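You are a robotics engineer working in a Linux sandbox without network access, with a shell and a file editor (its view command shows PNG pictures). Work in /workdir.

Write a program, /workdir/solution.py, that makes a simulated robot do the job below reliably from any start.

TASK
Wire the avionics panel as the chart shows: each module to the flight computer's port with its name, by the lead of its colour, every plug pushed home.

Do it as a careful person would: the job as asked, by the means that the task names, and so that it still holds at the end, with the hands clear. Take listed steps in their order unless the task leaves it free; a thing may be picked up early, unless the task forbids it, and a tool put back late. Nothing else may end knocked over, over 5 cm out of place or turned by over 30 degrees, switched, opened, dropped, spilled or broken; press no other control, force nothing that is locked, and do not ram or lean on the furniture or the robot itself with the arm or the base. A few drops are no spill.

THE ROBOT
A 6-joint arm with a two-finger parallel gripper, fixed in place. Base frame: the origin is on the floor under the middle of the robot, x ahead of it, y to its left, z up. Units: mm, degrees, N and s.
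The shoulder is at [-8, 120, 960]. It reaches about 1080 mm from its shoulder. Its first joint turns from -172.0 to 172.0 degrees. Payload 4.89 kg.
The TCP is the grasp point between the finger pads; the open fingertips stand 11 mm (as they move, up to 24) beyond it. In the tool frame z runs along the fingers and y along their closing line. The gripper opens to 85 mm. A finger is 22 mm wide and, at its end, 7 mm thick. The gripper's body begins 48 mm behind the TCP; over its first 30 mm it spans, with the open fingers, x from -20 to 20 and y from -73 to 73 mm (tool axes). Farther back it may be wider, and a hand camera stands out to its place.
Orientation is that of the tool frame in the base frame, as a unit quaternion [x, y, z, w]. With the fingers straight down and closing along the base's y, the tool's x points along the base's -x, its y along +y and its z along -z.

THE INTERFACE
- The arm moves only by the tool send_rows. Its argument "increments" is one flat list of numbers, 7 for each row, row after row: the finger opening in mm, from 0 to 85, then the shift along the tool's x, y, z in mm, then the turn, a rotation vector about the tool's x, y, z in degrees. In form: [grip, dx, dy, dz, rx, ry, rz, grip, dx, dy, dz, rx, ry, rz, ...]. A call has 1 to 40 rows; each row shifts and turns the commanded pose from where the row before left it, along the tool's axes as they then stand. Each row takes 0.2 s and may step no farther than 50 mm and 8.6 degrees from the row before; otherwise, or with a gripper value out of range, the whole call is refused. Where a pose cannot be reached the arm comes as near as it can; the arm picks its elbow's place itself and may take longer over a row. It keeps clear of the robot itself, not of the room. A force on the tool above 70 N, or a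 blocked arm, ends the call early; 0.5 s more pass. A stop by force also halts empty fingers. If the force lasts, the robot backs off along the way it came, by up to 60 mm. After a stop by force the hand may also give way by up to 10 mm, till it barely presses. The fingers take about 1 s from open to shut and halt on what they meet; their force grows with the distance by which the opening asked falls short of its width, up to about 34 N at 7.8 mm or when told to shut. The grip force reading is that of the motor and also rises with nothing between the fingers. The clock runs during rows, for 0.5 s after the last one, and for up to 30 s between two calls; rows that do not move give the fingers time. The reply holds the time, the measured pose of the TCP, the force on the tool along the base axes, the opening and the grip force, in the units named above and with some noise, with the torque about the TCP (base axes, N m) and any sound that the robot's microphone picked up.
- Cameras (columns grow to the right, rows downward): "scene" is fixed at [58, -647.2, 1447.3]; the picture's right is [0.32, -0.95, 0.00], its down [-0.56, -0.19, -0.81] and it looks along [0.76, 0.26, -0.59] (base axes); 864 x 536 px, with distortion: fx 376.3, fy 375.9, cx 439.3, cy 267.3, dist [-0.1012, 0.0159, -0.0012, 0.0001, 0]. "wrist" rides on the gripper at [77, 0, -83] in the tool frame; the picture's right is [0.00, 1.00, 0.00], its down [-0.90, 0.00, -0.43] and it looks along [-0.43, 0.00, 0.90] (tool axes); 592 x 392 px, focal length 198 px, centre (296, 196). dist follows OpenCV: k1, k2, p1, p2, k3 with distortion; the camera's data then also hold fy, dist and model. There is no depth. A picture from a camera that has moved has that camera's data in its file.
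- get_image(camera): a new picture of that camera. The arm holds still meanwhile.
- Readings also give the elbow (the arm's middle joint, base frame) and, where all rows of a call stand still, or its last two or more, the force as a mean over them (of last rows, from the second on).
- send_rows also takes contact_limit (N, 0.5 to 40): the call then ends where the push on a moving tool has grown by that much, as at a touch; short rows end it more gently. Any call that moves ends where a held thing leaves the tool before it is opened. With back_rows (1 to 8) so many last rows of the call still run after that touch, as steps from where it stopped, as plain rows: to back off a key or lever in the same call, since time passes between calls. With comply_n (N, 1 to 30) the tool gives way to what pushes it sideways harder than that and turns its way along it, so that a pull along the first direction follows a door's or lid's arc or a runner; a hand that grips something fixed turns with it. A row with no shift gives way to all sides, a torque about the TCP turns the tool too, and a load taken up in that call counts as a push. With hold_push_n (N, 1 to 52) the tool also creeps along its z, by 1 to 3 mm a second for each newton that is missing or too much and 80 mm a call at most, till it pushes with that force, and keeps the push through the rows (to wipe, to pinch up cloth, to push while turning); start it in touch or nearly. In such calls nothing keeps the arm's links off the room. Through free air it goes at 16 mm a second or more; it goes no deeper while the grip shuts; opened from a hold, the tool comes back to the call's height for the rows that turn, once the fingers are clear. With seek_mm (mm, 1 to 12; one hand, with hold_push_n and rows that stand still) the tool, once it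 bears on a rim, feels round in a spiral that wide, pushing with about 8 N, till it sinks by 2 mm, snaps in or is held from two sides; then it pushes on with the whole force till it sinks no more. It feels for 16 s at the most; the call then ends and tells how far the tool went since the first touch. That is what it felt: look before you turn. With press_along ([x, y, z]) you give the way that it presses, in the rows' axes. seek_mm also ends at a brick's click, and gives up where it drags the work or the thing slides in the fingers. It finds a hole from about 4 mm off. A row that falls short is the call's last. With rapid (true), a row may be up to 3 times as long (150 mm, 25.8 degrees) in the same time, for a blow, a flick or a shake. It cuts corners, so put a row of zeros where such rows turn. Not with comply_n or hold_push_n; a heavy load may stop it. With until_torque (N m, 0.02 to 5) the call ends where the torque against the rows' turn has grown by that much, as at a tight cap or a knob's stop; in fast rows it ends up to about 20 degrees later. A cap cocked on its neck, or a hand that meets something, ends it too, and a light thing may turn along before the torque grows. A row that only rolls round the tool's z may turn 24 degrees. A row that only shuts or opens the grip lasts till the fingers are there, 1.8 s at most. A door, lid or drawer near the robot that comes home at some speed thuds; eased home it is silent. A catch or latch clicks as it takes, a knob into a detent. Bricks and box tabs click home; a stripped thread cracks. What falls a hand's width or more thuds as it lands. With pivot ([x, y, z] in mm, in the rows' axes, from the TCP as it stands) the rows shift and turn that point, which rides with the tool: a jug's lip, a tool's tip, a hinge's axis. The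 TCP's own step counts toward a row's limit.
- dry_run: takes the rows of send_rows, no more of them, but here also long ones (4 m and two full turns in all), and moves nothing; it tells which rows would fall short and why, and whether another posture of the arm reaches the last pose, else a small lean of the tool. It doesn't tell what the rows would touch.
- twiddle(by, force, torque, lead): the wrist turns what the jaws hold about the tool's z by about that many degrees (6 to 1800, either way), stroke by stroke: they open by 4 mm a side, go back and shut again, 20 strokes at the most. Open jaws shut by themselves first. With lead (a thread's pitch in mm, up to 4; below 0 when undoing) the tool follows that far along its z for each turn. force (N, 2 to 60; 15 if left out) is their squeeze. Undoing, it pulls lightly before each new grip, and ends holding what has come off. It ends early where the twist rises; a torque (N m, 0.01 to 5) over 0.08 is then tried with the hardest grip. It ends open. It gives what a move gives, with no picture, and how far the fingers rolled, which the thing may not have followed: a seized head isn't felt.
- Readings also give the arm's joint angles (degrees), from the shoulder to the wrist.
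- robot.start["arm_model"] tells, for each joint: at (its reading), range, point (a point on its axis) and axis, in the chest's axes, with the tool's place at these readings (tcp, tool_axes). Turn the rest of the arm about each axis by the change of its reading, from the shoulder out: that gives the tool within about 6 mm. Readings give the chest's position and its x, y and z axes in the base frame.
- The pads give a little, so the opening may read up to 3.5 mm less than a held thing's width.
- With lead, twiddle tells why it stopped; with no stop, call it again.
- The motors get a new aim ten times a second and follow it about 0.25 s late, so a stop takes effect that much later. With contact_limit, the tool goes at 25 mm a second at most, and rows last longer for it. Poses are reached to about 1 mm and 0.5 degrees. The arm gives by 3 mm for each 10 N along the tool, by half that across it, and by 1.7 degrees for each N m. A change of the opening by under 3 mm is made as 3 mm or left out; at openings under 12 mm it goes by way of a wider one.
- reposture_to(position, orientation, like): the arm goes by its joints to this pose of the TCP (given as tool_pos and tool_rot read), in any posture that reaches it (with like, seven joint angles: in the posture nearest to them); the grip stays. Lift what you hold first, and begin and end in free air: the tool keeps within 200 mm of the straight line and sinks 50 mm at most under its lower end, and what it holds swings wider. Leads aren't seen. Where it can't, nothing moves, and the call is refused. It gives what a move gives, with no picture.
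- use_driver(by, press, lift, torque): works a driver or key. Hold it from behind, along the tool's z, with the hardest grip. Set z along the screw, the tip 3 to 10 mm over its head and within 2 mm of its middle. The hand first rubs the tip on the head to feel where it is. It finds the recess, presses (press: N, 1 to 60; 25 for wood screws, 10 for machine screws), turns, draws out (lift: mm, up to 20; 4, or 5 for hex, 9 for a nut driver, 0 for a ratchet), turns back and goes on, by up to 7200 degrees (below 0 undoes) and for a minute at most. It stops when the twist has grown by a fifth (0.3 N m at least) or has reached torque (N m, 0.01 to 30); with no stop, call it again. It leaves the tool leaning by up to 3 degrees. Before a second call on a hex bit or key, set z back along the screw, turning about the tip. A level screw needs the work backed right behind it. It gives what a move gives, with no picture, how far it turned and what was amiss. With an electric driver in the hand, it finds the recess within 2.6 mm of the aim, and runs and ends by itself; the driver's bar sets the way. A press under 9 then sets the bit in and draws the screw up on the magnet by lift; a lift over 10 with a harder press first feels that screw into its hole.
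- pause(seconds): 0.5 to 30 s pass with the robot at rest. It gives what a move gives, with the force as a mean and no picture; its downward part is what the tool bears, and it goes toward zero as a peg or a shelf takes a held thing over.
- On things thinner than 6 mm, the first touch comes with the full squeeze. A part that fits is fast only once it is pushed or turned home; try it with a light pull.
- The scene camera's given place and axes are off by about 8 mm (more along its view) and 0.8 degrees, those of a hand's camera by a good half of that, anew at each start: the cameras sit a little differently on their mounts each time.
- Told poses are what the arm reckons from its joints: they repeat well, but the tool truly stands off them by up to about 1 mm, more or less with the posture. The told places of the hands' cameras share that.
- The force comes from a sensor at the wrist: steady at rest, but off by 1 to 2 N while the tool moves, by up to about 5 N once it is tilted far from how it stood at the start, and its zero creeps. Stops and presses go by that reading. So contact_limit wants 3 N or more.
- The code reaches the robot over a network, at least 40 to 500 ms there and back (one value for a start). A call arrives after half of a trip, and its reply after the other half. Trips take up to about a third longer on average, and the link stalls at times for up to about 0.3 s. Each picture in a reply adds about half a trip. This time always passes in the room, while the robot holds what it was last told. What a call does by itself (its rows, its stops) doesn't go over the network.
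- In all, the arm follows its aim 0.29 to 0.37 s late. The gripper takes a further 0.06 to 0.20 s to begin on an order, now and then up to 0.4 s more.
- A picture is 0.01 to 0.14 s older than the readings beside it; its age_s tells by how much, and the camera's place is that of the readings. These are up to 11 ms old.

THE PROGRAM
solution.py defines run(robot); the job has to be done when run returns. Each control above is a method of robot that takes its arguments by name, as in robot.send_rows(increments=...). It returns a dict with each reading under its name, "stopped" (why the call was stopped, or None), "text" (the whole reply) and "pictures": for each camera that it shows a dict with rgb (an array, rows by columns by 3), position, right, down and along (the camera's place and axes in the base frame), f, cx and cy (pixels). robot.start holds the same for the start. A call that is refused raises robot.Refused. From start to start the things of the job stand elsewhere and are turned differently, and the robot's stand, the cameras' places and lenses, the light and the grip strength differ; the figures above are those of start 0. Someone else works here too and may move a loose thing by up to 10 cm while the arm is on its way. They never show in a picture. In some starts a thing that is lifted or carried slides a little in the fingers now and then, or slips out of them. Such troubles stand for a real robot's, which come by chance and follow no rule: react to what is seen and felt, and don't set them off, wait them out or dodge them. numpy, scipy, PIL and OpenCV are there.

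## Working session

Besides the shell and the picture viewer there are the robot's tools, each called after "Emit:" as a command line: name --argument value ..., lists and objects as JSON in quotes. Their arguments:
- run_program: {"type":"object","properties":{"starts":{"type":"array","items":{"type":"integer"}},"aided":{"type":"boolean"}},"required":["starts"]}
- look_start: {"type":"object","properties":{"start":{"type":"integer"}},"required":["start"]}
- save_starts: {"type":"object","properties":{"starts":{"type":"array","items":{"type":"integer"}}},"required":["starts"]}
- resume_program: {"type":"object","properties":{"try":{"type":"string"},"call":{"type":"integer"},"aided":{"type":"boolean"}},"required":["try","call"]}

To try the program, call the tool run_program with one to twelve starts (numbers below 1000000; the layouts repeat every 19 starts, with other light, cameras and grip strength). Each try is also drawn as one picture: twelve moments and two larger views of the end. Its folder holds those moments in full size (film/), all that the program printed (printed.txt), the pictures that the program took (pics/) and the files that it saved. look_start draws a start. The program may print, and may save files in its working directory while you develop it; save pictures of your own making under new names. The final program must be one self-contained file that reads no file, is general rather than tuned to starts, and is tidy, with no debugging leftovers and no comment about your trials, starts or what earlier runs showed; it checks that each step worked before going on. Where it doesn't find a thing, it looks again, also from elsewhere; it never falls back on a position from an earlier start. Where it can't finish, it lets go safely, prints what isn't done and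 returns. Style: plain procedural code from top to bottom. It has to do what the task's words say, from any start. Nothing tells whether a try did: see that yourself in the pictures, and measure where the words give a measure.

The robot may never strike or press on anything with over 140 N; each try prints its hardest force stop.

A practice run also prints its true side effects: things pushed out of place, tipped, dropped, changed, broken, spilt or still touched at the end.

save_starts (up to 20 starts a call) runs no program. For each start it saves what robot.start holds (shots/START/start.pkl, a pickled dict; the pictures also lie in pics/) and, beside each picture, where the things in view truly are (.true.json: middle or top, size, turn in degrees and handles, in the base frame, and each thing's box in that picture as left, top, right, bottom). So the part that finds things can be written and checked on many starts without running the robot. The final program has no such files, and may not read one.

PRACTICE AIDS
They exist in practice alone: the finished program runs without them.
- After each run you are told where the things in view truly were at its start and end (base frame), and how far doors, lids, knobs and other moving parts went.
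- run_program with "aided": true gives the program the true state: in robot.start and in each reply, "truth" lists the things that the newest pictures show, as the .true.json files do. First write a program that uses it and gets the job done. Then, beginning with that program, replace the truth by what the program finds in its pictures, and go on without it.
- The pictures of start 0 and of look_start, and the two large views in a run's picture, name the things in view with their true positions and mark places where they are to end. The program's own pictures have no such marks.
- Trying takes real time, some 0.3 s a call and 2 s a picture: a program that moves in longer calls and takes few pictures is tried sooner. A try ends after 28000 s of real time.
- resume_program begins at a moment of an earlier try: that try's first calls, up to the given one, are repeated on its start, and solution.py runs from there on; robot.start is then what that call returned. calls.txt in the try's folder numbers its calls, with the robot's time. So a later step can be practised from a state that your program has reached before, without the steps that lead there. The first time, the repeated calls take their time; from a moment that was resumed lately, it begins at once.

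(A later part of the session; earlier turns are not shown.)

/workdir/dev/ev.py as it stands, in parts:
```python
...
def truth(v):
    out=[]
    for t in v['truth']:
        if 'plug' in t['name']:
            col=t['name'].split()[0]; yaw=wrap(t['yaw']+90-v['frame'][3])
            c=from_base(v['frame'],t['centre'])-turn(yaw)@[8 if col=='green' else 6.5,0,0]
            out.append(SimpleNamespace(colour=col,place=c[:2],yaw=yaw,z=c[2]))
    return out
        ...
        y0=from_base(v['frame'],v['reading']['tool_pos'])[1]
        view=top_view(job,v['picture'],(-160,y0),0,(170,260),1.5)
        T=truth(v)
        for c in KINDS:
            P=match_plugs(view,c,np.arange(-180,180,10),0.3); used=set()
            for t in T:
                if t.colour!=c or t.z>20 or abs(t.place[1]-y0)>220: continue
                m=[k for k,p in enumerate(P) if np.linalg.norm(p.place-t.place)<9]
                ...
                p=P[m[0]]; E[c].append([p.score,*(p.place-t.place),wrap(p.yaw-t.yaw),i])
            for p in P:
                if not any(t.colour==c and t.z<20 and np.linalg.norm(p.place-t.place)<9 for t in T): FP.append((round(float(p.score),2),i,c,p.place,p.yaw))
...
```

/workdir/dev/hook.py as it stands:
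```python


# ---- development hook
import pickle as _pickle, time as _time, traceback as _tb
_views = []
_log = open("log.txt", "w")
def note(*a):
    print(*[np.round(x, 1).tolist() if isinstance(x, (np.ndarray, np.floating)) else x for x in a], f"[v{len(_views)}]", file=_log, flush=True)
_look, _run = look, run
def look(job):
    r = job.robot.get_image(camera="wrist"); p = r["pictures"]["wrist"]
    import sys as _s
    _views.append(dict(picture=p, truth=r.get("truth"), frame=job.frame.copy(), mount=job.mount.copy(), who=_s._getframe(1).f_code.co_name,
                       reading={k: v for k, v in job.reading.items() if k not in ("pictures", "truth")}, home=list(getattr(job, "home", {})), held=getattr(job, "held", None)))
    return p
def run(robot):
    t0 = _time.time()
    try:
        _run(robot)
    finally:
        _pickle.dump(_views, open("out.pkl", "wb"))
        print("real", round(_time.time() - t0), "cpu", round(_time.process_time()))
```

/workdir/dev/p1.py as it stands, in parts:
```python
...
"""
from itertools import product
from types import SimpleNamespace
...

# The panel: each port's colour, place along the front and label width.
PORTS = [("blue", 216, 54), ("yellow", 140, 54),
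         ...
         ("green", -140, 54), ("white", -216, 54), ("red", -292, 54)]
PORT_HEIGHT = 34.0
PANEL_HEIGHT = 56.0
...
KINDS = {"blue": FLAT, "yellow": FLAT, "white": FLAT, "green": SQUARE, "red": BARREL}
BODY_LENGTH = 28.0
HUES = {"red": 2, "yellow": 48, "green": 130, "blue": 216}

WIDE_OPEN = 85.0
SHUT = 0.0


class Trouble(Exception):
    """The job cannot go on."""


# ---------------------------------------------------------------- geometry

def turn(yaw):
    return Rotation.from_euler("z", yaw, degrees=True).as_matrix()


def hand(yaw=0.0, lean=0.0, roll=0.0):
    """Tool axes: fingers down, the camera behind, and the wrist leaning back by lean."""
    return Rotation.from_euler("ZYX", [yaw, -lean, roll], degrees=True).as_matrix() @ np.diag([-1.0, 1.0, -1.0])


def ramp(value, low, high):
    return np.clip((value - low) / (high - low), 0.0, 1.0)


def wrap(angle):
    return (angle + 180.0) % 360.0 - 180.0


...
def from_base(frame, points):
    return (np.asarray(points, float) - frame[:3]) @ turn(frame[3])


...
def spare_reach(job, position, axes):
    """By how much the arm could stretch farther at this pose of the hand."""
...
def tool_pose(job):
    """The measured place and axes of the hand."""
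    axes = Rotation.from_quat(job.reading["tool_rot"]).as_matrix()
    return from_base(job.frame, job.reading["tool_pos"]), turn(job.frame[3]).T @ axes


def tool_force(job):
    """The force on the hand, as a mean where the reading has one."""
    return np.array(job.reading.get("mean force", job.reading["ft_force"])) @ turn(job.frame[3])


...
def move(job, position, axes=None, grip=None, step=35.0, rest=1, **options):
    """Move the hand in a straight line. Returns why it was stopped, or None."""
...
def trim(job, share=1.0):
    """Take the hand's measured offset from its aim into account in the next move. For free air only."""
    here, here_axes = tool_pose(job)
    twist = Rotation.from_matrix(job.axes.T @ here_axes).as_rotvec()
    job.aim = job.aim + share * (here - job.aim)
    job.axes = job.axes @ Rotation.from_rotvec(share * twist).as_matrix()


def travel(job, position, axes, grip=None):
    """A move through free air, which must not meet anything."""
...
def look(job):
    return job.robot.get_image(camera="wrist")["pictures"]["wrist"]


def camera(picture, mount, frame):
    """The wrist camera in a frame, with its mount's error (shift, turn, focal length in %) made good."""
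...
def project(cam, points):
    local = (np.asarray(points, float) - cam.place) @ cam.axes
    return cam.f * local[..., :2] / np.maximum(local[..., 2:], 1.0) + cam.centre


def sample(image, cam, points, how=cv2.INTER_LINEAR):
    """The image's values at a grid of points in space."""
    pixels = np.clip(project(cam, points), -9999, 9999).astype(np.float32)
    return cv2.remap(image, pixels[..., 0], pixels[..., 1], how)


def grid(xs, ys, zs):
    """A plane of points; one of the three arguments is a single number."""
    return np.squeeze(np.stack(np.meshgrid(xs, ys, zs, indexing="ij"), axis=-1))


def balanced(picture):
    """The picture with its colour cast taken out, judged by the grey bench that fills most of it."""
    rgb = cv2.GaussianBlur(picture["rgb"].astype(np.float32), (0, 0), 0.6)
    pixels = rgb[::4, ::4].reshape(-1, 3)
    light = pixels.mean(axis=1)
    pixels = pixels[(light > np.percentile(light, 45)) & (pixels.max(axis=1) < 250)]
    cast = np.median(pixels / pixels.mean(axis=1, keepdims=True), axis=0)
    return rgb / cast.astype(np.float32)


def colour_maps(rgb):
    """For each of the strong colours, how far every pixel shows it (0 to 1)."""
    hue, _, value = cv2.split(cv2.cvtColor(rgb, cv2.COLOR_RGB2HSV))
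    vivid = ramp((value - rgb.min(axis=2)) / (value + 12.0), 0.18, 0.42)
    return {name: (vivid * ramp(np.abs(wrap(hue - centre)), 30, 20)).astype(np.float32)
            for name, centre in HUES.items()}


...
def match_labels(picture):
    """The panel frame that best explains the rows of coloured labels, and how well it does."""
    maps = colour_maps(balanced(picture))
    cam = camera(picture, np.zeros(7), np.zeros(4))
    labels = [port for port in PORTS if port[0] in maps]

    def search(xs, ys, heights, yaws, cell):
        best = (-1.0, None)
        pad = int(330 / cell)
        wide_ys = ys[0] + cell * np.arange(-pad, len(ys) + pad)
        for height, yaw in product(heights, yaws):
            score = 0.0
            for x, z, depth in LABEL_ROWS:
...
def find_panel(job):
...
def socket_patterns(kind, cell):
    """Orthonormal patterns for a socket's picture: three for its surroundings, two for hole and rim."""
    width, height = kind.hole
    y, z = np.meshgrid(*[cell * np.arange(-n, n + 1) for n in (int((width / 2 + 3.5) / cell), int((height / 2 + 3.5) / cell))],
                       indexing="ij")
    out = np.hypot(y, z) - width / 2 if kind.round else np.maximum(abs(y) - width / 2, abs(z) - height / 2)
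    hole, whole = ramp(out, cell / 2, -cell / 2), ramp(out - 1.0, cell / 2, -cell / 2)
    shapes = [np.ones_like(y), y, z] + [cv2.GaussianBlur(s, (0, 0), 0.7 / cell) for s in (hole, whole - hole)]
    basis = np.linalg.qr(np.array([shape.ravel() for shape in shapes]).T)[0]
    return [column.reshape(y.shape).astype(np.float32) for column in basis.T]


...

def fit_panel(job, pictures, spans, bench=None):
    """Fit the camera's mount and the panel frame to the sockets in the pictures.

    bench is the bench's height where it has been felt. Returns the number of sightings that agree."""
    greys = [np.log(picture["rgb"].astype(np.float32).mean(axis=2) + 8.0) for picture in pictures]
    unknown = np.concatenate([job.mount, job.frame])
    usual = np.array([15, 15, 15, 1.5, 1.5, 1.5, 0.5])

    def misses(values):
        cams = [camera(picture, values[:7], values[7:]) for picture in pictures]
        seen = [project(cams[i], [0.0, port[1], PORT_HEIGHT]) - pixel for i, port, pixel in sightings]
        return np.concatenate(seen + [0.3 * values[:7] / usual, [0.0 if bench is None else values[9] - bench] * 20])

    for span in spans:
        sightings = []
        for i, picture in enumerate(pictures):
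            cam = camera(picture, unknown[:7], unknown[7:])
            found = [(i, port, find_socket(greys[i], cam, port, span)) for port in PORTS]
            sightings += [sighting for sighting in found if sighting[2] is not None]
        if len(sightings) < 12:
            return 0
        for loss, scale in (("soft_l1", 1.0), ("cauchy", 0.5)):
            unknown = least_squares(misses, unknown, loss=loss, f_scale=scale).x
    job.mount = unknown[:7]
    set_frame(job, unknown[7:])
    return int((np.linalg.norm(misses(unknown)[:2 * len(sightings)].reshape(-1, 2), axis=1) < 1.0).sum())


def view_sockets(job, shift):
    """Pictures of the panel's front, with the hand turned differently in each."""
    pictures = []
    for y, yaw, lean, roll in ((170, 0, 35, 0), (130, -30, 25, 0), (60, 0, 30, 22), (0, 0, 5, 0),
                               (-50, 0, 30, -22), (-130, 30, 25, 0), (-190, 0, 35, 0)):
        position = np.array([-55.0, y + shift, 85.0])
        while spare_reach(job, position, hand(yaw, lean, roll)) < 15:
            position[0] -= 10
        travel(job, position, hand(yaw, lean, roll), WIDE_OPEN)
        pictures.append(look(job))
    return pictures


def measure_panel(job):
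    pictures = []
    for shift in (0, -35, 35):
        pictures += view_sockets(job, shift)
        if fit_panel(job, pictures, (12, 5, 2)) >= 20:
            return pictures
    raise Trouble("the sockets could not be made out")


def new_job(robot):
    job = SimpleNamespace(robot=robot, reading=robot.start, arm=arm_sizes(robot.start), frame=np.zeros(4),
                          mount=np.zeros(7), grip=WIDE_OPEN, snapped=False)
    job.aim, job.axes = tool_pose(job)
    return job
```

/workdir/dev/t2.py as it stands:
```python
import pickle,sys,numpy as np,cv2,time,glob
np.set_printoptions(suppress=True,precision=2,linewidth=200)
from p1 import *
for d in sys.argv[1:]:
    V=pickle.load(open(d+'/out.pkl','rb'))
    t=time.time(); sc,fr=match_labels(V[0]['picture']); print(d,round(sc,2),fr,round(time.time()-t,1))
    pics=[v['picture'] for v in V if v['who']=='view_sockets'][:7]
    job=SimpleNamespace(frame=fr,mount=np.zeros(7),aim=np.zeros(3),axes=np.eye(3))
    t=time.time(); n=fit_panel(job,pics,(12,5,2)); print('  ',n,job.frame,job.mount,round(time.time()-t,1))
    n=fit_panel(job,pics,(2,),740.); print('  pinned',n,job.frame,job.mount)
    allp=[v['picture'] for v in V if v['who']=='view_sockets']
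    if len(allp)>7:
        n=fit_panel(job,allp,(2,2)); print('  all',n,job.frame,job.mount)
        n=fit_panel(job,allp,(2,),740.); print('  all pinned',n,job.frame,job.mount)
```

View /tmp/m1.png

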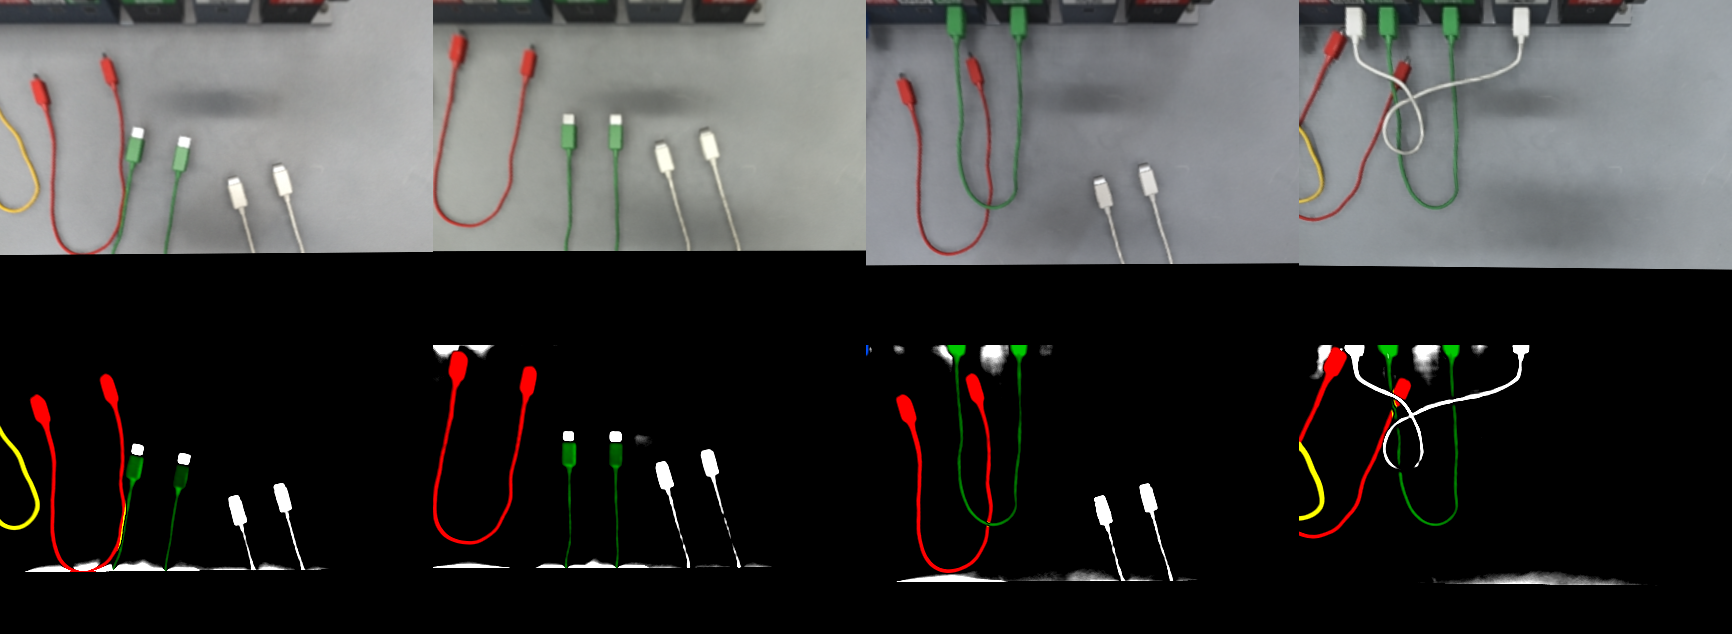

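```bash
cd /workdir/dev && cat > w1.py <<'E'
from ev import *
np.set_printoptions(precision=2)
for d in sys.argv[1:]:
    V=pickle.load(open(d+'/out.pkl','rb')); S={c:[] for c in KINDS}; B=[]
    for v in V:
        if v['who'] not in('survey','run','inspect'): continue
        cam=camera(v['picture'],v['mount'],v['frame']); rgb=balanced(v['picture'])
        hue,_,val=cv2.split(cv2.cvtColor(rgb,cv2.COLOR_RGB2HSV)); sat=(val-rgb.min(2))/(val+12)
        for t in truth(v):
            u,w=project(cam,[*t.place,t.z+4]).round().astype(int)
            if 20<u<570 and 10<w<215:
                S[t.colour].append([sat[w,u],wrap(hue[w,u]-HUES.get(t.colour,0)),rgb[w,u].min()/np.median(rgb[max(0,w-25):w+25,max(0,u-25):u+25].min(2))])
        B.append(np.percentile(sat[20:180],[50,85]))
    print(d,'bench',np.max(B,0))
    for c in S:
        if S[c]: a=np.array(S[c]); print('  ',c,len(a),'sat',np.percentile(a[:,0],[0,10,50,100]),'hue',np.percentile(a[:,1],[5,50,95]),'ratio',np.percentile(a[:,2],[0,50,100]))
E
python3 w1.py ../runs/008_start0 ../runs/008_start17 ../runs/009_*
```

```text
../runs/008_start0 bench [0.01 0.17]
   blue 5 sat [0.4  0.41 0.54 0.66] hue [0.75 3.11 6.67] ratio [0.66 0.86 0.9 ]
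   yellow 10 sat [0.71 0.73 0.75 0.8 ] hue [-2.34 -0.29  1.07] ratio [0.32 0.44 0.68]
   white 8 sat [0.03 0.04 0.08 0.1 ] hue [39.29 42.59 52.87] ratio [1.41 1.48 1.6 ]
   green 10 sat [0.25 0.29 0.46 0.48] hue [-10.75  -4.44  -3.24] ratio [0.54 0.63 1.  ]
   red 10 sat [0.64 0.65 0.68 0.73] hue [0.88 1.18 1.37] ratio [0.35 0.4  0.56]
../runs/008_start17 bench [0.01 0.09]
   blue 6 sat [0.58 0.59 0.63 0.65] hue [0.42 1.24 2.73] ratio [0.45 0.56 0.69]
   yellow 8 sat [0.68 0.68 0.71 0.73] hue [-2.55  0.1   4.94] ratio [0.38 0.42 0.67]
   white 8 sat [0.03 0.04 0.06 0.08] hue [-93.27  36.44  41.51] ratio [1.3  1.52 1.62]
   green 10 sat [0.28 0.31 0.44 0.47] hue [-8.68 -4.9  -3.49] ratio [0.57 0.67 0.93]
   red 10 sat [0.62 0.64 0.7  0.74] hue [0.92 1.4  1.58] ratio [0.36 0.46 0.71]
../runs/009_start19 bench [0.02 0.19]
   blue 24 sat [0.11 0.43 0.61 0.67] hue [0.36 1.75 9.25] ratio [0.39 0.74 1.05]
   yellow 17 sat [0.7  0.71 0.76 0.8 ] hue [-2.28 -1.68 -1.08] ratio [0.33 0.55 0.95]
   white 42 sat [0.05 0.07 0.08 0.1 ] hue [37.44 40.59 44.07] ratio [1.45 1.59 3.05]
   green 38 sat [0.26 0.26 0.45 0.51] hue [-10.7   -4.57  -2.32] ratio [0.52 0.87 1.44]
   red 62 sat [0.39 0.65 0.68 0.74] hue [0.68 1.05 1.4 ] ratio [0.34 0.41 0.98]
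../runs/009_start30 bench [0.01 0.33]
   blue 22 sat [0.4  0.42 0.53 0.67] hue [-175.27    1.49    5.37] ratio [0.29 0.87 1.36]
   yellow 36 sat [0.66 0.69 0.72 0.78] hue [-2.86 -1.66  0.44] ratio [0.36 0.52 1.08]
   white 26 sat [0.06 0.06 0.07 0.09] hue [22.28 33.2  42.31] ratio [1.05 1.5  2.56]
   green 35 sat [0.36 0.36 0.46 0.5 ] hue [-6.21 -3.43 -2.26] ratio [0.5  0.64 1.4 ]
   red 62 sat [0.14 0.46 0.69 0.73] hue [0.74 1.01 3.48] ratio [0.33 0.48 1.48]
```

```bash
cd /workdir/dev && python3 - <<'E'
s=open('p1.py').read()
a=s.index("# The panel: each"); b=s.index("PORT_HEIGHT =")
s=s[:a]+'''# The ports from left to right: the lead's colour, the place along the front, the label's width, and a
# spot on the bench where the port's plug can wait without getting under the leads wired before it.
Port = namedtuple("Port", "name colour y label waiting")
GPS = Port("GPS module", "blue", 216, 54, (-110, 250))
CAMERA = Port("CAMERA module", "yellow", 140, 54, (-70, 128))
FC_CAMERA = Port("computer's CAMERA port", "yellow", 72, 34, (-90, 72))
FC_GPS = Port("computer's GPS port", "blue", 36, 34, (-140, 190))
FC_POWER = Port("computer's POWER port", "red", 0, 34, (-90, 0))
FC_RADIO = Port("computer's RADIO port", "white", -36, 34, (-130, -205))
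FC_LIDAR = Port("computer's LIDAR port", "green", -72, 34, (-90, -80))
LIDAR = Port("LIDAR module", "green", -140, 54, (-90, -145))
RADIO = Port("RADIO module", "white", -216, 54, (-110, -270))
POWER = Port("POWER module", "red", -292, 54, (-150, -26))
PORTS = [GPS, CAMERA, FC_CAMERA, FC_GPS, FC_POWER, FC_RADIO, FC_LIDAR, LIDAR, RADIO, POWER]
'''+s[b:]
s=s.replace("from itertools","from collections import namedtuple\nfrom itertools")
s=s.replace('''HUES = {"red": 2, "yellow": 48, "green": 130, "blue": 216}''','''
# The strong colours: hue, and the saturations between which a pixel begins to count.
HUES = {"red": (3, 0.25, 0.52), "yellow": (47, 0.25, 0.55), "green": (126, 0.12, 0.27), "blue": (218, 0.18, 0.38)}''')
s=s.replace('''    vivid = ramp((value - rgb.min(axis=2)) / (value + 12.0), 0.18, 0.42)
    return {name: (vivid * ramp(np.abs(wrap(hue - centre)), 30, 20)).astype(np.float32)
            for name, centre in HUES.items()}''','''    saturation = (value - rgb.min(axis=2)) / (value + 12.0)
    return {name: (ramp(saturation, low, high) * ramp(np.abs(wrap(hue - centre)), 30, 20)).astype(np.float32)
            for name, (centre, low, high) in HUES.items()}''')
s=s.replace("labels = [port for port in PORTS if port[0] in maps]","labels = [(port.colour, port.y, port.label) for port in PORTS if port.colour in maps]")
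s=s.replace("port[0]","port.colour").replace("port[1]","port.y")
s=s.replace('''def fit_panel(job, pictures, spans, bench=None):
    """Fit the camera's mount and the panel frame to the sockets in the pictures.

    bench is the bench's height where it has been felt. Returns the number of sightings that agree."""''','''def fit_panel(job, pictures, spans):
    """Fit the camera's mount and the panel frame to the sockets. Returns how many sightings agree."""''')
s=s.replace(''', [0.0 if bench is None else values[9] - bench] * 20]''',']')
s=s.replace("            return pictures\n    raise Trouble(\"the sockets","            return\n    raise Trouble(\"the sockets")
s=s.replace("grip=WIDE_OPEN, snapped=False)","grip=WIDE_OPEN, snapped=False, held=None, home=set())")
open('p1.py','w').write(s)
E
cat > p2.py <<'E'


# ---------------------------------------------------------------- finding the plugs

def top_view(job, picture, middle, yaw, reach, cell, height=7.0):
    """Maps of the five lead colours on a level plane round a spot, along and across a heading."""
    xs, ys = [cell * np.arange(-int(half / cell), int(half / cell) + 1) for half in reach]
    points = grid(xs, ys, height) @ turn(yaw).T + [*middle, 0.0]
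    rgb = sample(balanced(picture), camera(picture, job.mount, job.frame), points)
    maps = colour_maps(rgb)
    light = np.minimum(rgb.min(axis=2), 255.0)
    bare = (points[..., 0] < -8) & (sum(maps.values()) < 0.1) & (light > 0.45 * np.percentile(light, 75))
    window = (int(90 / cell),) * 2
    guess = cv2.blur(light * bare, window) / (cv2.blur(bare.astype(np.float32), window) + 1e-4)
    bench = cv2.medianBlur(np.where(bare, light, guess).astype(np.uint8), int(60 / cell) | 1)
    maps["white"] = (ramp(light / (bench + 2.0), 1.13, 1.3) * (bench > 10)).astype(np.float32)
    for layer in maps.values():
        layer[points[..., 0] > -2.0] = 0.0
    return SimpleNamespace(maps=maps, points=points[..., :2], yaw=yaw, cell=cell)


def plug_pattern(kind, yaw, cell):
    """Weights that answer to a plug's body with its cable behind and none of its colour round it."""
    steps = cell * np.arange(-int(38 / cell), int(38 / cell) + 1)
    along, across, _ = np.moveaxis(grid(steps, steps, 0.0) @ turn(yaw), -1, 0)
    end, side = BODY_LENGTH / 2 + 1, kind.width / 2 + 0.5

    def band(back, front, inner, outer):
        margins = (along - back, front - along, abs(across) - inner, outer - abs(across))
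        weights = np.prod([ramp(margin, -cell / 2, cell / 2) for margin in margins], axis=0)
        return weights / weights.sum()

    return (0.8 * band(-end, end, 2, side) + 0.2 * band(-end - 20, -end, -9, 2.5)
            - 0.4 * band(-end, end, side, side + 6) - 0.3 * band(end, end + 8, -9, side)
            - 0.3 * band(-end - 8, -end, 4.5, side + 2)).astype(np.float32)


def match_plugs(view, colour, yaws, least, farthest=0.0):
    """The plugs of one colour in a top view whose ends stay short of x = farthest, the clearest first."""
    kind, scores = KINDS[colour], []
    for yaw in yaws:
        score = cv2.filter2D(view.maps[colour], -1, plug_pattern(kind, yaw, view.cell), borderType=cv2.BORDER_CONSTANT)
        heading = np.radians(view.yaw + yaw)
        extent = kind.nose * abs(np.cos(heading)) + 8 * abs(np.sin(heading))
        scores.append(score * (view.points[..., 0] + extent < farthest))
    scores = np.array(scores)
    best, plugs = scores.max(axis=0), []
    while best.max() > least:
        i, j = np.unravel_index(best.argmax(), best.shape)
        place = view.points[i, j]
        plugs.append(SimpleNamespace(colour=colour, place=place, score=best[i, j],
                                     yaw=wrap(view.yaw + yaws[scores[:, i, j].argmax()])))
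        best[np.linalg.norm(view.points - place, axis=2) < 22] = 0.0
    return plugs


def seat(job, picture, port):
    """The plug in a port, with its place counted from where it sits when home, or None."""
    kind = KINDS[port.colour]
    home = np.array([kind.depth - kind.nose, port.y])
    view = top_view(job, picture, home - [20, 0], 0.0, (45, 45), 0.75, PORT_HEIGHT + 1)
    for plug in match_plugs(view, port.colour, np.arange(-24, 25, 2), 0.35, farthest=20):
        plug.place = plug.place - home
        if abs(plug.place[1]) < 9 and plug.place[0] > -9:
            return plug
    return None
E
cat > ev2.py <<'E'
from ev import *
for d in sys.argv[1:]:
    V=pickle.load(open(d+'/out.pkl','rb')); R={p:[] for p in PORTS}; print(d)
    for i,v in enumerate(V):
        if v['who'] not in('survey','check_seats'): continue
        job=SimpleNamespace(mount=v['mount'],frame=v['frame']); y0=from_base(v['frame'],v['reading']['tool_pos'])[1]
        T=truth(v)
        for p in PORTS:
            if abs(p.y-y0)>190: continue
            s=seat(job,v['picture'],p); t=[t for t in T if t.z>25 and abs(t.place[1]-p.y)<12]
            if bool(s)!=bool(t): print('  wrong',i,p.name,s,t)
            elif s: R[p].append([s.score,*s.place,s.yaw,t[0].yaw,p.y-y0])
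    for p in R:
        if R[p]: a=np.array(R[p]); print('  ',p.colour,p.y,len(a),'min',a.min(0),'max',a.max(0))
E
sed -i "s/np.arange(-180,180,10),0.3)/np.arange(-180,180,10),0.3,2)/; s/(170,260),1.5/(160,220),2./; s/abs(t.place\[1\]-y0)>220/abs(t.place[1]-y0)>190/; s/^            for p in P:/            for p in P:\n                if abs(p.place[1]-y0)>190: continue/" ev.py
time python3 ev.py ../runs/008_start0 ../runs/008_start17 ../runs/009_*; python3 ev2.py ../runs/009_*; sed -i '/pinned\|allp\|all/d' t2.py; python3 t2.py ../runs/008_*
```

```text
../runs/008_start0
   blue 2 score 0.90(v8) 0.91 mean [-1.2  0.2  0.8] max [2.3 0.2 0.8]
   yellow 2 score 0.72(v8) 0.74 mean [0.3 2.7 0.8] max [0.9 3.1 0.8]
   white 2 score 0.64(v9) 0.65 mean [ 1.8  2.4 -1.2] max [2.3 3.5 6.2]
   green 2 score 0.70(v9) 0.77 mean [-1.2  0.5  0.8] max [1.8 1.  0.8]
   red 2 score 0.75(v8) 0.76 mean [ 1.4  1.1 -2.2] max [1.8 2.2 7.2]
   miss []
   fp 16 [(0.39, 8, 'blue', array([-206. ,  152.3]), np.float64(-170.0)), (0.37, 8, 'blue', array([-200. ,  208.3]), np.float64(-170.0)), (0.37, 9, 'red', array([-76. , -83.5]), np.float64(-180.0)), (0.36, 8, 'blue', array([-260. ,  218.3]), np.float64(170.0))]
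../runs/008_start17
   blue 2 score 0.78(v8) 0.78 mean [ 3.4 -0.2  4. ] max [3.9 0.2 4. ]
   yellow 2 score 0.77(v8) 0.77 mean [ 1.9 -1.6 -4. ] max [2.  1.6 4. ]
   white 2 score 0.72(v9) 0.73 mean [ 3.4  0.3 -1. ] max [3.9 1.3 6. ]
   green 2 score 0.82(v9) 0.83 mean [ 1.1 -0.7  1. ] max [1.6 0.7 1. ]
   red 2 score 0.73(v8) 0.74 mean [ 2.9 -1.5  2. ] max [2.9 1.8 2. ]
   miss []
   fp 21 [(0.38, 8, 'blue', array([-54. , 245.6]), np.float64(170.0)), (0.38, 8, 'red', array([-50. ,  21.6]), np.float64(-180.0)), (0.36, 8, 'blue', array([-60. , 301.6]), np.float64(170.0)), (0.35, 8, 'blue', array([-82. , 289.6]), np.float64(-160.0))]
../runs/009_start19
   blue 8 score 0.61(v23) 0.85 mean [ 1.8 -0.6  1.4] max [2.  2.3 5. ]
   yellow 3 score 0.74(v8) 0.75 mean [2.4 0.6 0.6] max [3.  0.9 1. ]
   white 22 score 0.66(v19) 0.68 mean [ 4.6  0.4 -2.8] max [6.4 2.9 6. ]
   green 14 score 0.57(v66) 0.81 mean [ 1.5 -0.4  1.2] max [3.  1.9 9. ]
   red 25 score 0.75(v23) 0.76 mean [3.1 0.6 1.7] max [4.4 1.7 7. ]
   miss []
   fp 459 [(0.56, 65, 'blue', array([-10. ,  21.7]), np.float64(-90.0)), (0.55, 60, 'blue', array([-10. ,  20.2]), np.float64(-90.0)), (0.53, 41, 'blue', array([-10. ,  20.4]), np.float64(-90.0)), (0.52, 31, 'blue', array([-10. ,  22.1]), np.float64(-90.0))]
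../runs/009_start30
   blue 7 score 0.33(v18) 0.84 mean [ 0.5 -0.4  1.3] max [0.7 1.6 7. ]
   yellow 12 score 0.73(v51) 0.74 mean [ 1.2 -1.4  3.3] max [2.6 3.2 5. ]
   white 15 score 0.72(v9) 0.74 mean [ 0.1 -2.5 -3. ] max [1.4 3.1 3. ]
   green 11 score 0.81(v29) 0.83 mean [-0.1 -0.6 -0.8] max [1.  1.8 1. ]
   red 23 score 0.53(v49) 0.64 mean [-0.2 -1.  -7.1] max [  4.3   3.1 173. ]
   miss []
   fp 495 [(0.54, 51, 'blue', array([-10. ,  28.1]), np.float64(-90.0)), (0.54, 56, 'blue', array([-10. ,  29.6]), np.float64(-90.0)), (0.54, 59, 'blue', array([-10. ,  30.5]), np.float64(-90.0)), (0.54, 62, 'blue', array([-10. ,  30.5]), np.float64(-90.0))]
../runs/009_start19
   blue 216 11 min [ 0.9 -1.3  0.   0.   0.  44.9] max [ 0.9 -1.3  0.   2.   0.  47.6]
   yellow 140 12 min [  0.9  -2.   -0.8  -2.    0.  -31.1] max [  0.9  -1.3   0.    0.    0.  -28.4]
   yellow 72 13 min [  0.8  -1.3   0.   -2.    0.  -99.1] max [  0.8  -1.3   0.8   2.    0.  -96.4]
   blue 36 9 min [   0.7   -2.     2.2    4.     0.  -135.1] max [   0.8   -1.3    3.     4.     0.  -132.4]
   red 0 2 min [   0.8   -0.5    0.8    2.     0.  -170.2] max [   0.8   -0.5    1.5    4.     0.  -169.7]
   green -72 7 min [  0.8  -2.   -2.2  -4.    0.  137.3] max [  0.8  -2.   -1.5  -2.    0.  138.6]
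   green -140 7 min [ 0.6 -2.  -3.   0.   0.  69.3] max [ 0.8 -2.  -0.8  4.   4.  70.6]
   white -216 6 min [ 0.8 -1.3 -0.8  0.   0.  -6.7] max [ 0.8 -1.3  0.   2.   0.  -5.4]
   red -292 1 min [  0.8  -0.5   0.   -2.    0.  -81.5] max [  0.8  -0.5   0.   -2.    0.  -81.5]
../runs/009_start30
   blue 216 10 min [ 0.9 -1.3  0.   0.  -0.  45.5] max [ 0.9 -1.3  0.8  2.  -0.  46.8]
   yellow 140 3 min [  0.8  -1.3   0.   -2.   -0.  -30.9] max [  0.8  -1.3   0.8   0.   -0.  -30.4]
   yellow 72 11 min [  0.8  -2.    0.8   0.   -0.  -98.5] max [  0.8  -1.3   1.5   2.   -0.  -97.2]
   blue 36 9 min [   0.7   -2.8    2.2  -16.   -16.  -134.5] max [   0.8   -1.3    8.2    4.    -0.  -133.2]
   red 0 3 min [   0.7   -0.5    0.8    0.    -0.  -170.5] max [   0.8   -0.5    0.8    0.    -0.  -169.6]
   white -36 5 min [  0.8  -2.   -2.2   4.   -0.  173.3] max [  0.9  -1.3   2.2  12.    7.  174.6]
   green -72 8 min [  0.7  -2.8  -2.2  -4.   -0.  137.3] max [  0.8  -2.   -1.5  -2.    2.  139.1]
   green -140 7 min [ 0.8 -2.  -0.8 -2.  -0.  69.3] max [ 0.8 -2.   0.   0.  -0.  70.6]
   white -216 6 min [ 0.8 -1.3  0.  -2.  -0.  -6.7] max [ 0.8  1.   0.8  0.  -0.  -5.4]
../runs/008_start0 0.54 [768.  38. 740.   0.] 4.1
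   38 [777.78  38.61 738.32  -0.15] [-0.37  1.88  6.4  -0.45  0.09  0.04  0.17] 0.5
../runs/008_start11 0.62 [932.41 186.14 738.     0.5 ] 3.5
   36 [930.29 188.52 738.95   0.04] [ 4.46 -2.36 -1.04  0.08 -0.19  0.43 -0.27] 0.4
../runs/008_start17 0.51 [922.06  86.17 746.     1.5 ] 3.4
   38 [929.53  87.5  739.88   0.02] [ 0.47 -0.82 11.33 -0.38  0.04  0.2  -0.2 ] 0.4
real	0m31.678s
user	0m31.636s
sys	0m0.191s
```

```bash
cd /workdir/dev && python3 - <<'E'
s=open('p2.py').read()
s=s.replace('''    kind, scores = KINDS[colour], []
    for yaw in yaws:
        score = cv2.filter2D(view.maps[colour], -1, plug_pattern(kind, yaw, view.cell), borderType=cv2.BORDER_CONSTANT)
        heading = np.radians(view.yaw + yaw)
        extent = kind.nose * abs(np.cos(heading)) + 8 * abs(np.sin(heading))
        scores.append(score * (view.points[..., 0] + extent < farthest))
''','''    kind, layer, hidden = KINDS[colour], view.maps[colour], other_colours(view, colour)
    layer = layer + hidden * np.minimum(1.0, soften(layer, 3 / view.cell) / (soften(1 - hidden, 3 / view.cell) + 0.05))
    scores = []
    for yaw in yaws:
        score = cv2.filter2D(layer, -1, plug_pattern(kind, yaw, view.cell), borderType=cv2.BORDER_CONSTANT)
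        extent = max(17.0, kind.nose * abs(np.cos(np.radians(view.yaw + yaw))))
        scores.append(score * (view.points[..., 0] + extent < farthest))
''')
s=s.replace('''        place = view.points[i, j]
        plugs.append(SimpleNamespace(colour=colour, place=place, score=best[i, j],
                                     yaw=wrap(view.yaw + yaws[scores[:, i, j].argmax()])))
        best[np.linalg.norm(view.points - place, axis=2) < 22] = 0.0
''','''        plug = SimpleNamespace(colour=colour, place=view.points[i, j], score=best[i, j],
                               yaw=wrap(view.yaw + yaws[scores[:, i, j].argmax()]))
        plugs.append(plug)
        along, across = plug_axes(view, plug)
        best[(abs(along + 6) < 32) & (abs(across) < 14)] = 0.0
''')
s=s.replace('''def plug_pattern''','''def other_colours(view, colour):
    return np.minimum(1.0, sum(layer for name, layer in view.maps.items() if name != colour))


def plug_axes(view, plug):
    """How far each point of a top view lies ahead of a plug's middle, and how far to its left."""
    return np.moveaxis((view.points - plug.place) @ turn(plug.yaw)[:2, :2], -1, 0)


def plug_pattern''')
s+='''

def survey(job, shift=(0, 0, 0)):
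    """Look over the bench. Returns the loose plugs and the top views, and notes which ports are filled."""
    scene = SimpleNamespace(plugs=[], views=[], seats={})
    middles = sorted((140, -215), key=lambda y: abs(y - job.aim[1]))
    for y in middles:
        position = np.array([-95.0, y, 217.0]) + shift
        while spare_reach(job, position, hand()) < 15:
            position[0] -= 10
        travel(job, position, hand(), WIDE_OPEN)
        picture = look(job)
        scene.views.append(top_view(job, picture, (position[0] - 50, y), 0.0, (150, 250), 2.0))
        for port in PORTS:
            if y == min(middles, key=lambda middle: abs(middle - port.y)):
                scene.seats[port] = seat(job, picture, port)
    for colour in KINDS:
        found = [plug for view in scene.views for plug in match_plugs(view, colour, np.arange(-180, 180, 10), 0.45, 3.0)]
        chosen = []
        for plug in sorted(found, key=lambda plug: -plug.score):
            if all(np.linalg.norm(plug.place - other.place) > 16 for other in chosen):
                chosen.append(plug)
        empty = [port for port in PORTS if port.colour == colour and not scene.seats[port]]
        scene.plugs += chosen[:len(empty)]
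    return scene


def inspect(job, plug):
    """Look closely at a plug. Returns it as it lies now, with a top view, or None if it has gone."""
    for _ in range(3):
        yaw = np.clip(plug.yaw, -MOST_YAW, MOST_YAW)
        position, axes = np.array([*plug.place, 115.0]) + turn(yaw) @ [30, 0, 0], hand(yaw, 15)
        while spare_reach(job, position, axes) < 12:
            position[0] -= 5
        travel(job, position, axes, KINDS[plug.colour].width + FINGER_PLAY)
        view = top_view(job, look(job), plug.place, plug.yaw, (70, 70), 1.0)
        found = match_plugs(view, plug.colour, np.arange(-180, 180, 4), 0.4, 3.0)
        found = [other for other in found if np.linalg.norm(other.place - plug.place) < 20]
        if not found:
            return None
        turned, plug = abs(wrap(found[0].yaw - plug.yaw)), found[0]
        plug.view = view
        if turned < 25:
            return plug
    return None
'''
open('p2.py','w').write(s)
s=open('p1.py').read()
s=s.replace('''def balanced(''','''def soften(image, pixels):
    return cv2.GaussianBlur(image, (0, 0), pixels)


def balanced(''')
s=s.replace('cv2.GaussianBlur(picture["rgb"].astype(np.float32), (0, 0), 0.6)','soften(picture["rgb"].astype(np.float32), 0.6)')
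s=s.replace('cv2.GaussianBlur(s, (0, 0), 0.7 / cell) for s in','soften(shape, 0.7 / cell) for shape in')
s=s.replace('''WIDE_OPEN = 85.0
SHUT = 0.0
''','''WIDE_OPEN = 85.0
SHUT = 0.0
FINGER_PLAY = 9.0  # how much wider than a plug the fingers open
FINGER_REACH = 23.7  # from the TCP to the tips of nearly shut fingers
FINGER_HALF_WIDTH = 11.0
FINGER_THICKNESS = 7.0
MOST_YAW = 145.0
CARRY_HEIGHT = 58.0

# Corners of the hand in the tool frame, with the fingers a little open.
HAND_CORNERS = np.array([(a * x, b * y, z) for a in (-1, 1) for b in (-1, 1)
                         for x, y, z in ((11, 21, 20), (14, 27, -12), (20, 40, -30), (20, 62, -48))]
                        + [(-57, 30, -72), (-57, -30, -72)], float)
''')
open('p1.py','w').write(s)
E
cat > p3.py <<'E'


# ---------------------------------------------------------------- picking up and putting down

def grasp_position(place, yaw, axes, height=0.8, behind=2.5):
    """Where the hand stands to hold a plug, with the fingertips' lowest corner at a height."""
    drop = FINGER_HALF_WIDTH * abs(axes[2, 0]) + 15.0 * abs(axes[2, 1])
    return np.array([*place, height + drop]) - turn(yaw) @ [behind, 0, 0] - FINGER_REACH * axes[:, 2]


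def panel_gap(position, axes):
    """How far the hand stays in front of the panel, which steps back towards its top."""
    corners = position + HAND_CORNERS @ axes.T
    heights = corners[:, 2]
    return (np.select([heights < 10, heights < PANEL_HEIGHT + 4, heights < 88], [-4.0, 0.0, 26.0], 40.0) - corners[:, 0]).min()


def port_lean(job, port):
    """The least lean of the hand that brings a port within easy reach."""
    for lean in range(0, 30, 5):
        if spare_reach(job, grasp_position((-5, port.y), 0, hand(0, lean), 45), hand(0, lean)) > 15:
            return lean
    return 30


def choose_grasp(job, plug, port):
    """Hand axes for a plug, and whether the plug can go into its port with that hold."""
    yaw = np.clip(plug.yaw, -MOST_YAW, MOST_YAW)
    grasps = [(hand(yaw, lean), True) for lean in range(port_lean(job, port), 31, 5)]
    grasps += [(hand(0, tilt) @ turn(-share * yaw), False) for share in (1.0, 0.85, 0.7) for tilt in range(0, 31, 5)]

    def room(grasp):
        position = grasp_position(plug.place, yaw, grasp[0])
        return min(panel_gap(position, grasp[0]) - 2, spare_reach(job, position, grasp[0]) - 15, 0.0)

    return max(grasps, key=room)


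def choose_approach(plug, attempt):
    """Where beside the plug the fingers can come down clear of other cables, and whether any lie close."""
    kind, view = KINDS[plug.colour], plug.view
    along, across = plug_axes(view, plug)
    own = ((abs(along) < 20) & (abs(across) < kind.width / 2 + 3)) | ((along < 0) & (abs(across) < 5 - 0.2 * along - 2))
    foreign = np.maximum(other_colours(view, plug.colour), view.maps[plug.colour] * ~own)
    foreign[(along > 12) & (along < 32) & (abs(across) < 9)] = 0.0
    half_span = (kind.width + FINGER_PLAY) / 2 + FINGER_THICKNESS + 1

    def clutter(offset):
        under = (abs(along + 2.5 - offset[0]) < FINGER_HALF_WIDTH + 1) & (abs(across - offset[1]) < half_span)
        too_near = (view.points[..., 0] > -8) & under
        return (foreign[under].sum() + 5.0 * too_near.sum() * any(offset)) * view.cell ** 2

    offsets = [np.array(offset) for offset in product((0, -14, -28, 14), (0, 10, -10, 20, -20, 32, -32))]
    offsets.sort(key=lambda offset: max(clutter(offset), 12.0) + 0.4 * np.linalg.norm(offset))
    return turn(plug.yaw) @ [*offsets[2 * (attempt // 2) % 8], 0.0], clutter((0, 0)) > 12.0


def nose_place(job):
    """The measured place of the held plug's nose."""
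    position, axes = tool_pose(job)
    return position + axes @ job.held.nose


def move_nose(job, target, **options):
    """Bring the held plug's nose to a place, with the plug square to the panel."""
    return move(job, np.array(target) - job.held.axes @ job.held.nose, job.held.axes, **options)


def holding(job, kind):
    return abs(job.reading["width"] - kind.width) < 1.3


def let_go(job, kind):
    """Open the fingers a little and take the hand up and away."""
    move(job, job.aim, grip=kind.width + FINGER_PLAY - 1, rest=1)
    job.held = None
    move(job, job.aim - 24 * job.axes[:, 2], step=12, rest=0)
    travel(job, [job.aim[0] - 8, job.aim[1], 105], job.axes)


def pick_up(job, plug, port, attempt):
    """Take hold of a plug on the bench. Returns whether that worked."""
    kind = KINDS[plug.colour]
    axes, square = choose_grasp(job, plug, port)
    offset, crowded = choose_approach(plug, attempt)
    position = grasp_position(plug.place, plug.yaw, axes, height=0.0)
    note("approach", offset, crowded, square, "gap", panel_gap(position, axes))

    def above(height):
        return position + height * axes[:, 2] / axes[2, 2]

    travel(job, above(46) + offset, axes, kind.width + FINGER_PLAY)
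    trim(job, 0.8)
    stopped = move(job, above(kind.height + 1.5) + offset, axes, step=4, contact_limit=3.5)
    if not stopped and offset.any():
        stopped = move(job, above(kind.height + 1.5), axes, step=4, contact_limit=4)
    if not stopped:
        trim(job, 0.8)
        lowest = 3.5 if crowded and attempt % 2 else -3.5
        move(job, above(lowest), axes, step=1.6, contact_limit=3.5)
    height = tool_pose(job)[0][2] - position[2]
    if stopped or height > kind.height - 4.5:
        note("blocked", stopped and "stop", height)
        let_go(job, kind)
        return False
    move(job, job.aim + [0, 0, 1.2], rest=0)
    move(job, job.aim, grip=SHUT, rest=2)
    here, here_axes = tool_pose(job)
    note("grip", job.reading["width"], here - position)
    if not holding(job, kind):
        let_go(job, kind)
        return False
    yaw = np.degrees(np.arctan2(-axes[0, 1], axes[1, 1]))
    nose = here_axes.T @ (np.array([*plug.place, kind.height / 2]) + turn(yaw) @ [kind.nose, 0, 0] - here)
    job.held = SimpleNamespace(kind=kind, nose=nose * [1, 0, 1], axes=turn(-yaw) @ axes, square=square)
    return True


def carry(job, target):
    """Lift the held plug and take its nose to a place. Returns whether it got there, still held."""
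    nose = nose_place(job)
    move(job, job.aim + [min(0.0, -22 - nose[0]), 0, 8], step=10, rest=0, contact_limit=6)
    move(job, job.aim + [0, 0, CARRY_HEIGHT - nose[2] - 8], step=15, rest=0)
    for limit in (5, 8):
        if not holding(job, job.held.kind):
            return False
        if not move_nose(job, target, contact_limit=limit):
            return holding(job, job.held.kind)
        note("carry stopped", job.reading["stopped"][:60], tool_force(job))
    return False


def put_down(job, kind):
    """Lower the held plug onto the bench where it is, and let go."""
    if job.reading["width"] > 2:
        move(job, job.aim - [max(0.0, nose_place(job)[0] + 40), 0, 0], step=5, contact_limit=20)
        low = job.aim - [0, 0, nose_place(job)[2] - kind.height / 2]
        if not move(job, low + [0, 0, 9], step=5, rest=0, contact_limit=4):
            move(job, low, step=1.6, contact_limit=4)
    let_go(job, kind)


def free_spot(scene, colour, wanted):
    """The place nearest to the wanted one where a plug would lie clear of the other leads."""
    view = min(scene.views, key=lambda view: abs(view.points[0, :, 1].mean() - wanted[1]))
    clutter = cv2.blur(other_colours(view, colour), (int(50 / view.cell) | 1, int(64 / view.cell) | 1))
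    cost = np.linalg.norm((view.points - wanted) * [0.4, 1.0], axis=2) + 300 * clutter
    cost[(view.points[..., 0] > -65) | (view.points[..., 0] < -210)] = np.inf
    return view.points[np.unravel_index(cost.argmin(), cost.shape)]


# ---------------------------------------------------------------- plugging in

def find_mouth(job, port):
    """Feel the panel's face with the nose, then try the socket gently. Returns the face's x once it enters."""
    kind, above = job.held.kind, PORT_HEIGHT + 13
    if move_nose(job, (-9, port.y, above), step=5, rest=0, contact_limit=6):
        return None
    if not move_nose(job, (9, port.y, above), step=1.0, contact_limit=4):
        return None
    face = nose_place(job)[0]
    for dy, dz in ((0, 0), (0, -1.8), (0, 1.8), (1.8, 0), (-1.8, 0), (0, -3.6), (0, 3.6)):
        mouth = np.array([face, port.y + dy, PORT_HEIGHT + dz])
        move(job, job.aim - [6, 0, 0], rest=0)
        move_nose(job, mouth - [6, 0, 0], step=8)
        for gap in (3.5, 1.5):
            trim(job, 0.9)
            move_nose(job, mouth - [gap, 0, 0])
        err = nose_place(job) - mouth
        job.snapped = False
        move_nose(job, mouth + [kind.depth + 7, 0, 0], step=0.8, contact_limit=14)
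        note("probe", round(face, 1), (dy, dz), "err", err[1:], "got", nose_place(job) - mouth, job.snapped)
        if not holding(job, kind):
            return None
        if nose_place(job)[0] - face > 3:
            return face
    return None


def push_home(job, travel_left):
    """Push the held plug straight ahead with a firm force. Returns whether it came up against a stop."""
    return bool(move(job, job.aim + [travel_left + 14, 0, 0], step=0.9, contact_limit=25))


def plug_in(job, port):
    """Put the held plug into a port and let go of it there. Returns whether it went in."""
    kind = job.held.kind
    face = find_mouth(job, port)
    if face is None:
        return False
    push_home(job, face + kind.depth - nose_place(job)[0])
    depth = nose_place(job)[0] - face
    note("home", depth, job.snapped)
    if not job.snapped and depth < kind.depth - 3:
        return False
    let_go(job, kind)
    return True


def press(job, port, seated):
    """Take hold of a plug that sits in its port and push it home once more."""
    kind, axes = KINDS[port.colour], hand(0, port_lean(job, port))
    position = grasp_position((kind.depth - kind.nose, port.y), 0, axes, PORT_HEIGHT - kind.height / 2 + 0.8, behind=4.0)
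    travel(job, position + [0, 0, 50], axes, kind.width + FINGER_PLAY + (2 if abs(seated.yaw) > 7 else 0))
    travel(job, position + [0, 0, 22], axes)
    trim(job, 0.9)
    move(job, position, axes, step=2.5, contact_limit=3.5)
    pressed = False
    if tool_pose(job)[0][2] - position[2] < kind.height - 4:
        move(job, job.aim, grip=SHUT, rest=2)
        before = tool_pose(job)[0]
        job.snapped = False
        pressed = holding(job, kind) and push_home(job, 6)
        note("press", port.y, job.reading["width"], before - position, tool_pose(job)[0] - before, job.snapped)
    let_go(job, kind)
    return pressed


# ---------------------------------------------------------------- the order of work

def pair_up(scene):
    """Give each empty port a loose plug of its colour, the left plug to the left port."""
    pairs = {}
    for colour in KINDS:
        ports = [port for port in PORTS if port.colour == colour and not scene.seats[port]]
        plugs = sorted((plug for plug in scene.plugs if plug.colour == colour), key=lambda plug: -plug.place[1])
        if len(plugs) == len(ports):
            pairs.update(zip(ports, plugs))
    return pairs


def in_lane(plug, port):
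    """Whether a plug lies where the cable from a port will hang."""
    middle = np.mean([other.y for other in PORTS if other.colour == port.colour])
    bend = port.y if port.colour == "red" else middle + 34 * np.sign(port.y - middle)
    lane = np.interp(plug.place[0], (-200, 0), (bend, port.y))
    return plug.place[0] > -240 and abs(plug.place[1] - lane) < (22 if plug.colour == port.colour else 32)


def next_step(pairs, moved):
    """The port whose plug is to be taken next, and whether it is only to be moved to its waiting spot.

    Inner loops are wired before the ones that cross them, and no loose plug may end under a wired cable."""
    order = [FC_POWER, FC_CAMERA, CAMERA, FC_GPS, GPS, FC_LIDAR, LIDAR, FC_RADIO, RADIO, POWER]
    if FC_CAMERA in pairs and in_lane(pairs[FC_CAMERA], FC_POWER):
        order[:2] = FC_CAMERA, FC_POWER
    if any(port in pairs and in_lane(pairs[port], CAMERA) for port in (FC_GPS, GPS)):
        order[2:5] = FC_GPS, GPS, CAMERA
    port = next(port for port in order if port in pairs)
    in_the_way = [other for other in pairs if other != port and in_lane(pairs[other], port)]
    if port not in (FC_POWER, POWER) and POWER in pairs and pairs[POWER].place[1] < -48 and order.index(FC_POWER) < order.index(port):
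        in_the_way.insert(0, POWER)
    for other in in_the_way:
        if moved[other] < 2:
            return other, True
    return port, False


def wire_one(job, scene, port, plug, only_move, attempt):
    """Take a plug into its port, or to a free spot if it is in the way or cannot go in as it is held."""
    kind = KINDS[port.colour]
    plug = inspect(job, plug)
    if plug is None or not pick_up(job, plug, port, attempt):
        return
    if job.held.square and not only_move:
        if carry(job, (-35, port.y, CARRY_HEIGHT)) and plug_in(job, port):
            return
        wanted = (-90, port.y)
    else:
        wanted = port.waiting if only_move else plug.place - [40, 0]
    if holding(job, kind):
        carry(job, (*(free_spot(scene, port.colour, wanted) + [kind.nose, 0]), CARRY_HEIGHT))
    put_down(job, kind)


def wire_panel(job):
    """Work until every port holds its plug, pressed home."""
    moved, attempts, pressed, blind = Counter(), Counter(), set(), 0
    for _ in range(50):
        scene = survey(job, SURVEY_SHIFTS[blind % len(SURVEY_SHIFTS)])
        job.seats = scene.seats
        pairs = {port: plug for port, plug in pair_up(scene).items() if attempts[port] < 8}
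        if pairs:
            port, only_move = next_step(pairs, moved)
            note("==", port.colour, port.y, "move" if only_move else "", pairs[port].place, round(pairs[port].yaw), "t", job.reading["clock"], "filled", sum(map(bool, scene.seats.values())))
            wire_one(job, scene, port, pairs[port], only_move, attempts[port])
            moved[port] += only_move
            attempts[port] += not only_move
            pressed, blind = set(), 0
        elif not all(scene.seats.values()) and blind < len(SURVEY_SHIFTS) - 1:
            blind += 1
        else:
            note("seats", [(p.y, np.round(s.place, 1).tolist(), s.yaw) for p, s in scene.seats.items() if s])
            due = [port for port in PORTS if scene.seats[port] and port not in pressed]
            if not due:
                return
            pressed |= {port for port in due if press(job, port, scene.seats[port])}


SURVEY_SHIFTS = [(0, 0, 0), (0, 50, 0), (-70, -50, 60)]


def run(robot):
    job = new_job(robot)
    find_panel(job)
    measure_panel(job)
    note("frame", job.frame, job.mount)
    wire_panel(job)
    print("filled", sum(map(bool, job.seats.values())), job.reading["clock"])
E
sed -i 's/from collections import namedtuple/from collections import Counter, namedtuple/' p1.py
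python3 - <<'E'
s=open('/workdir/dev/hook.py').read()
s=s.replace('''home=list(getattr(job, "home", {})), held=getattr(job, "held", None))''','''held=getattr(job, "held", None))''')
open('/workdir/dev/hook.py','w').write(s)
E
cat > mk.sh <<'E'
#!/bin/sh
# mk.sh dbg -> development build, mk.sh -> clean build
cd /workdir/dev
if [ "$1" = dbg ]; then cat p1.py p2.py p3.py hook.py > ../solution.py; else cat p1.py p2.py p3.py | grep -v '^ *note(' > ../solution.py; fi
cd /tmp && python3 -B -c "import sys; sys.path.insert(0,'/workdir'); import solution"
E
chmod +x mk.sh; ./mk.sh dbg; python3 ev.py ../runs/009_start30 | cut -c1-260
```

```text
../runs/009_start30
   blue 7 score 0.33(v18) 0.82 mean [ 0.5 -0.4  1.3] max [0.7 1.6 7. ]
   yellow 12 score 0.73(v51) 0.74 mean [ 1.2 -1.4  3.3] max [2.6 3.2 5. ]
   white 15 score 0.72(v9) 0.74 mean [ 0.1 -2.5 -3. ] max [1.4 3.1 3. ]
   green 11 score 0.80(v29) 0.83 mean [-0.1 -0.6 -0.8] max [1.  1.8 1. ]
   red 23 score 0.55(v57) 0.74 mean [ 1.5 -1.8  0.7] max [3.6 3.4 7. ]
   miss []
   fp 368 [(0.58, 56, 'blue', array([-16. ,  35.6]), np.float64(130.0)), (0.58, 59, 'blue', array([-16. ,  34.5]), np.float64(130.0)), (0.58, 62, 'blue', array([-16. ,  34.5]), np.float64(130.0)), (0.51, 51, 'blue', array([-16. ,  34.1]), np.float64(130.0))]
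```

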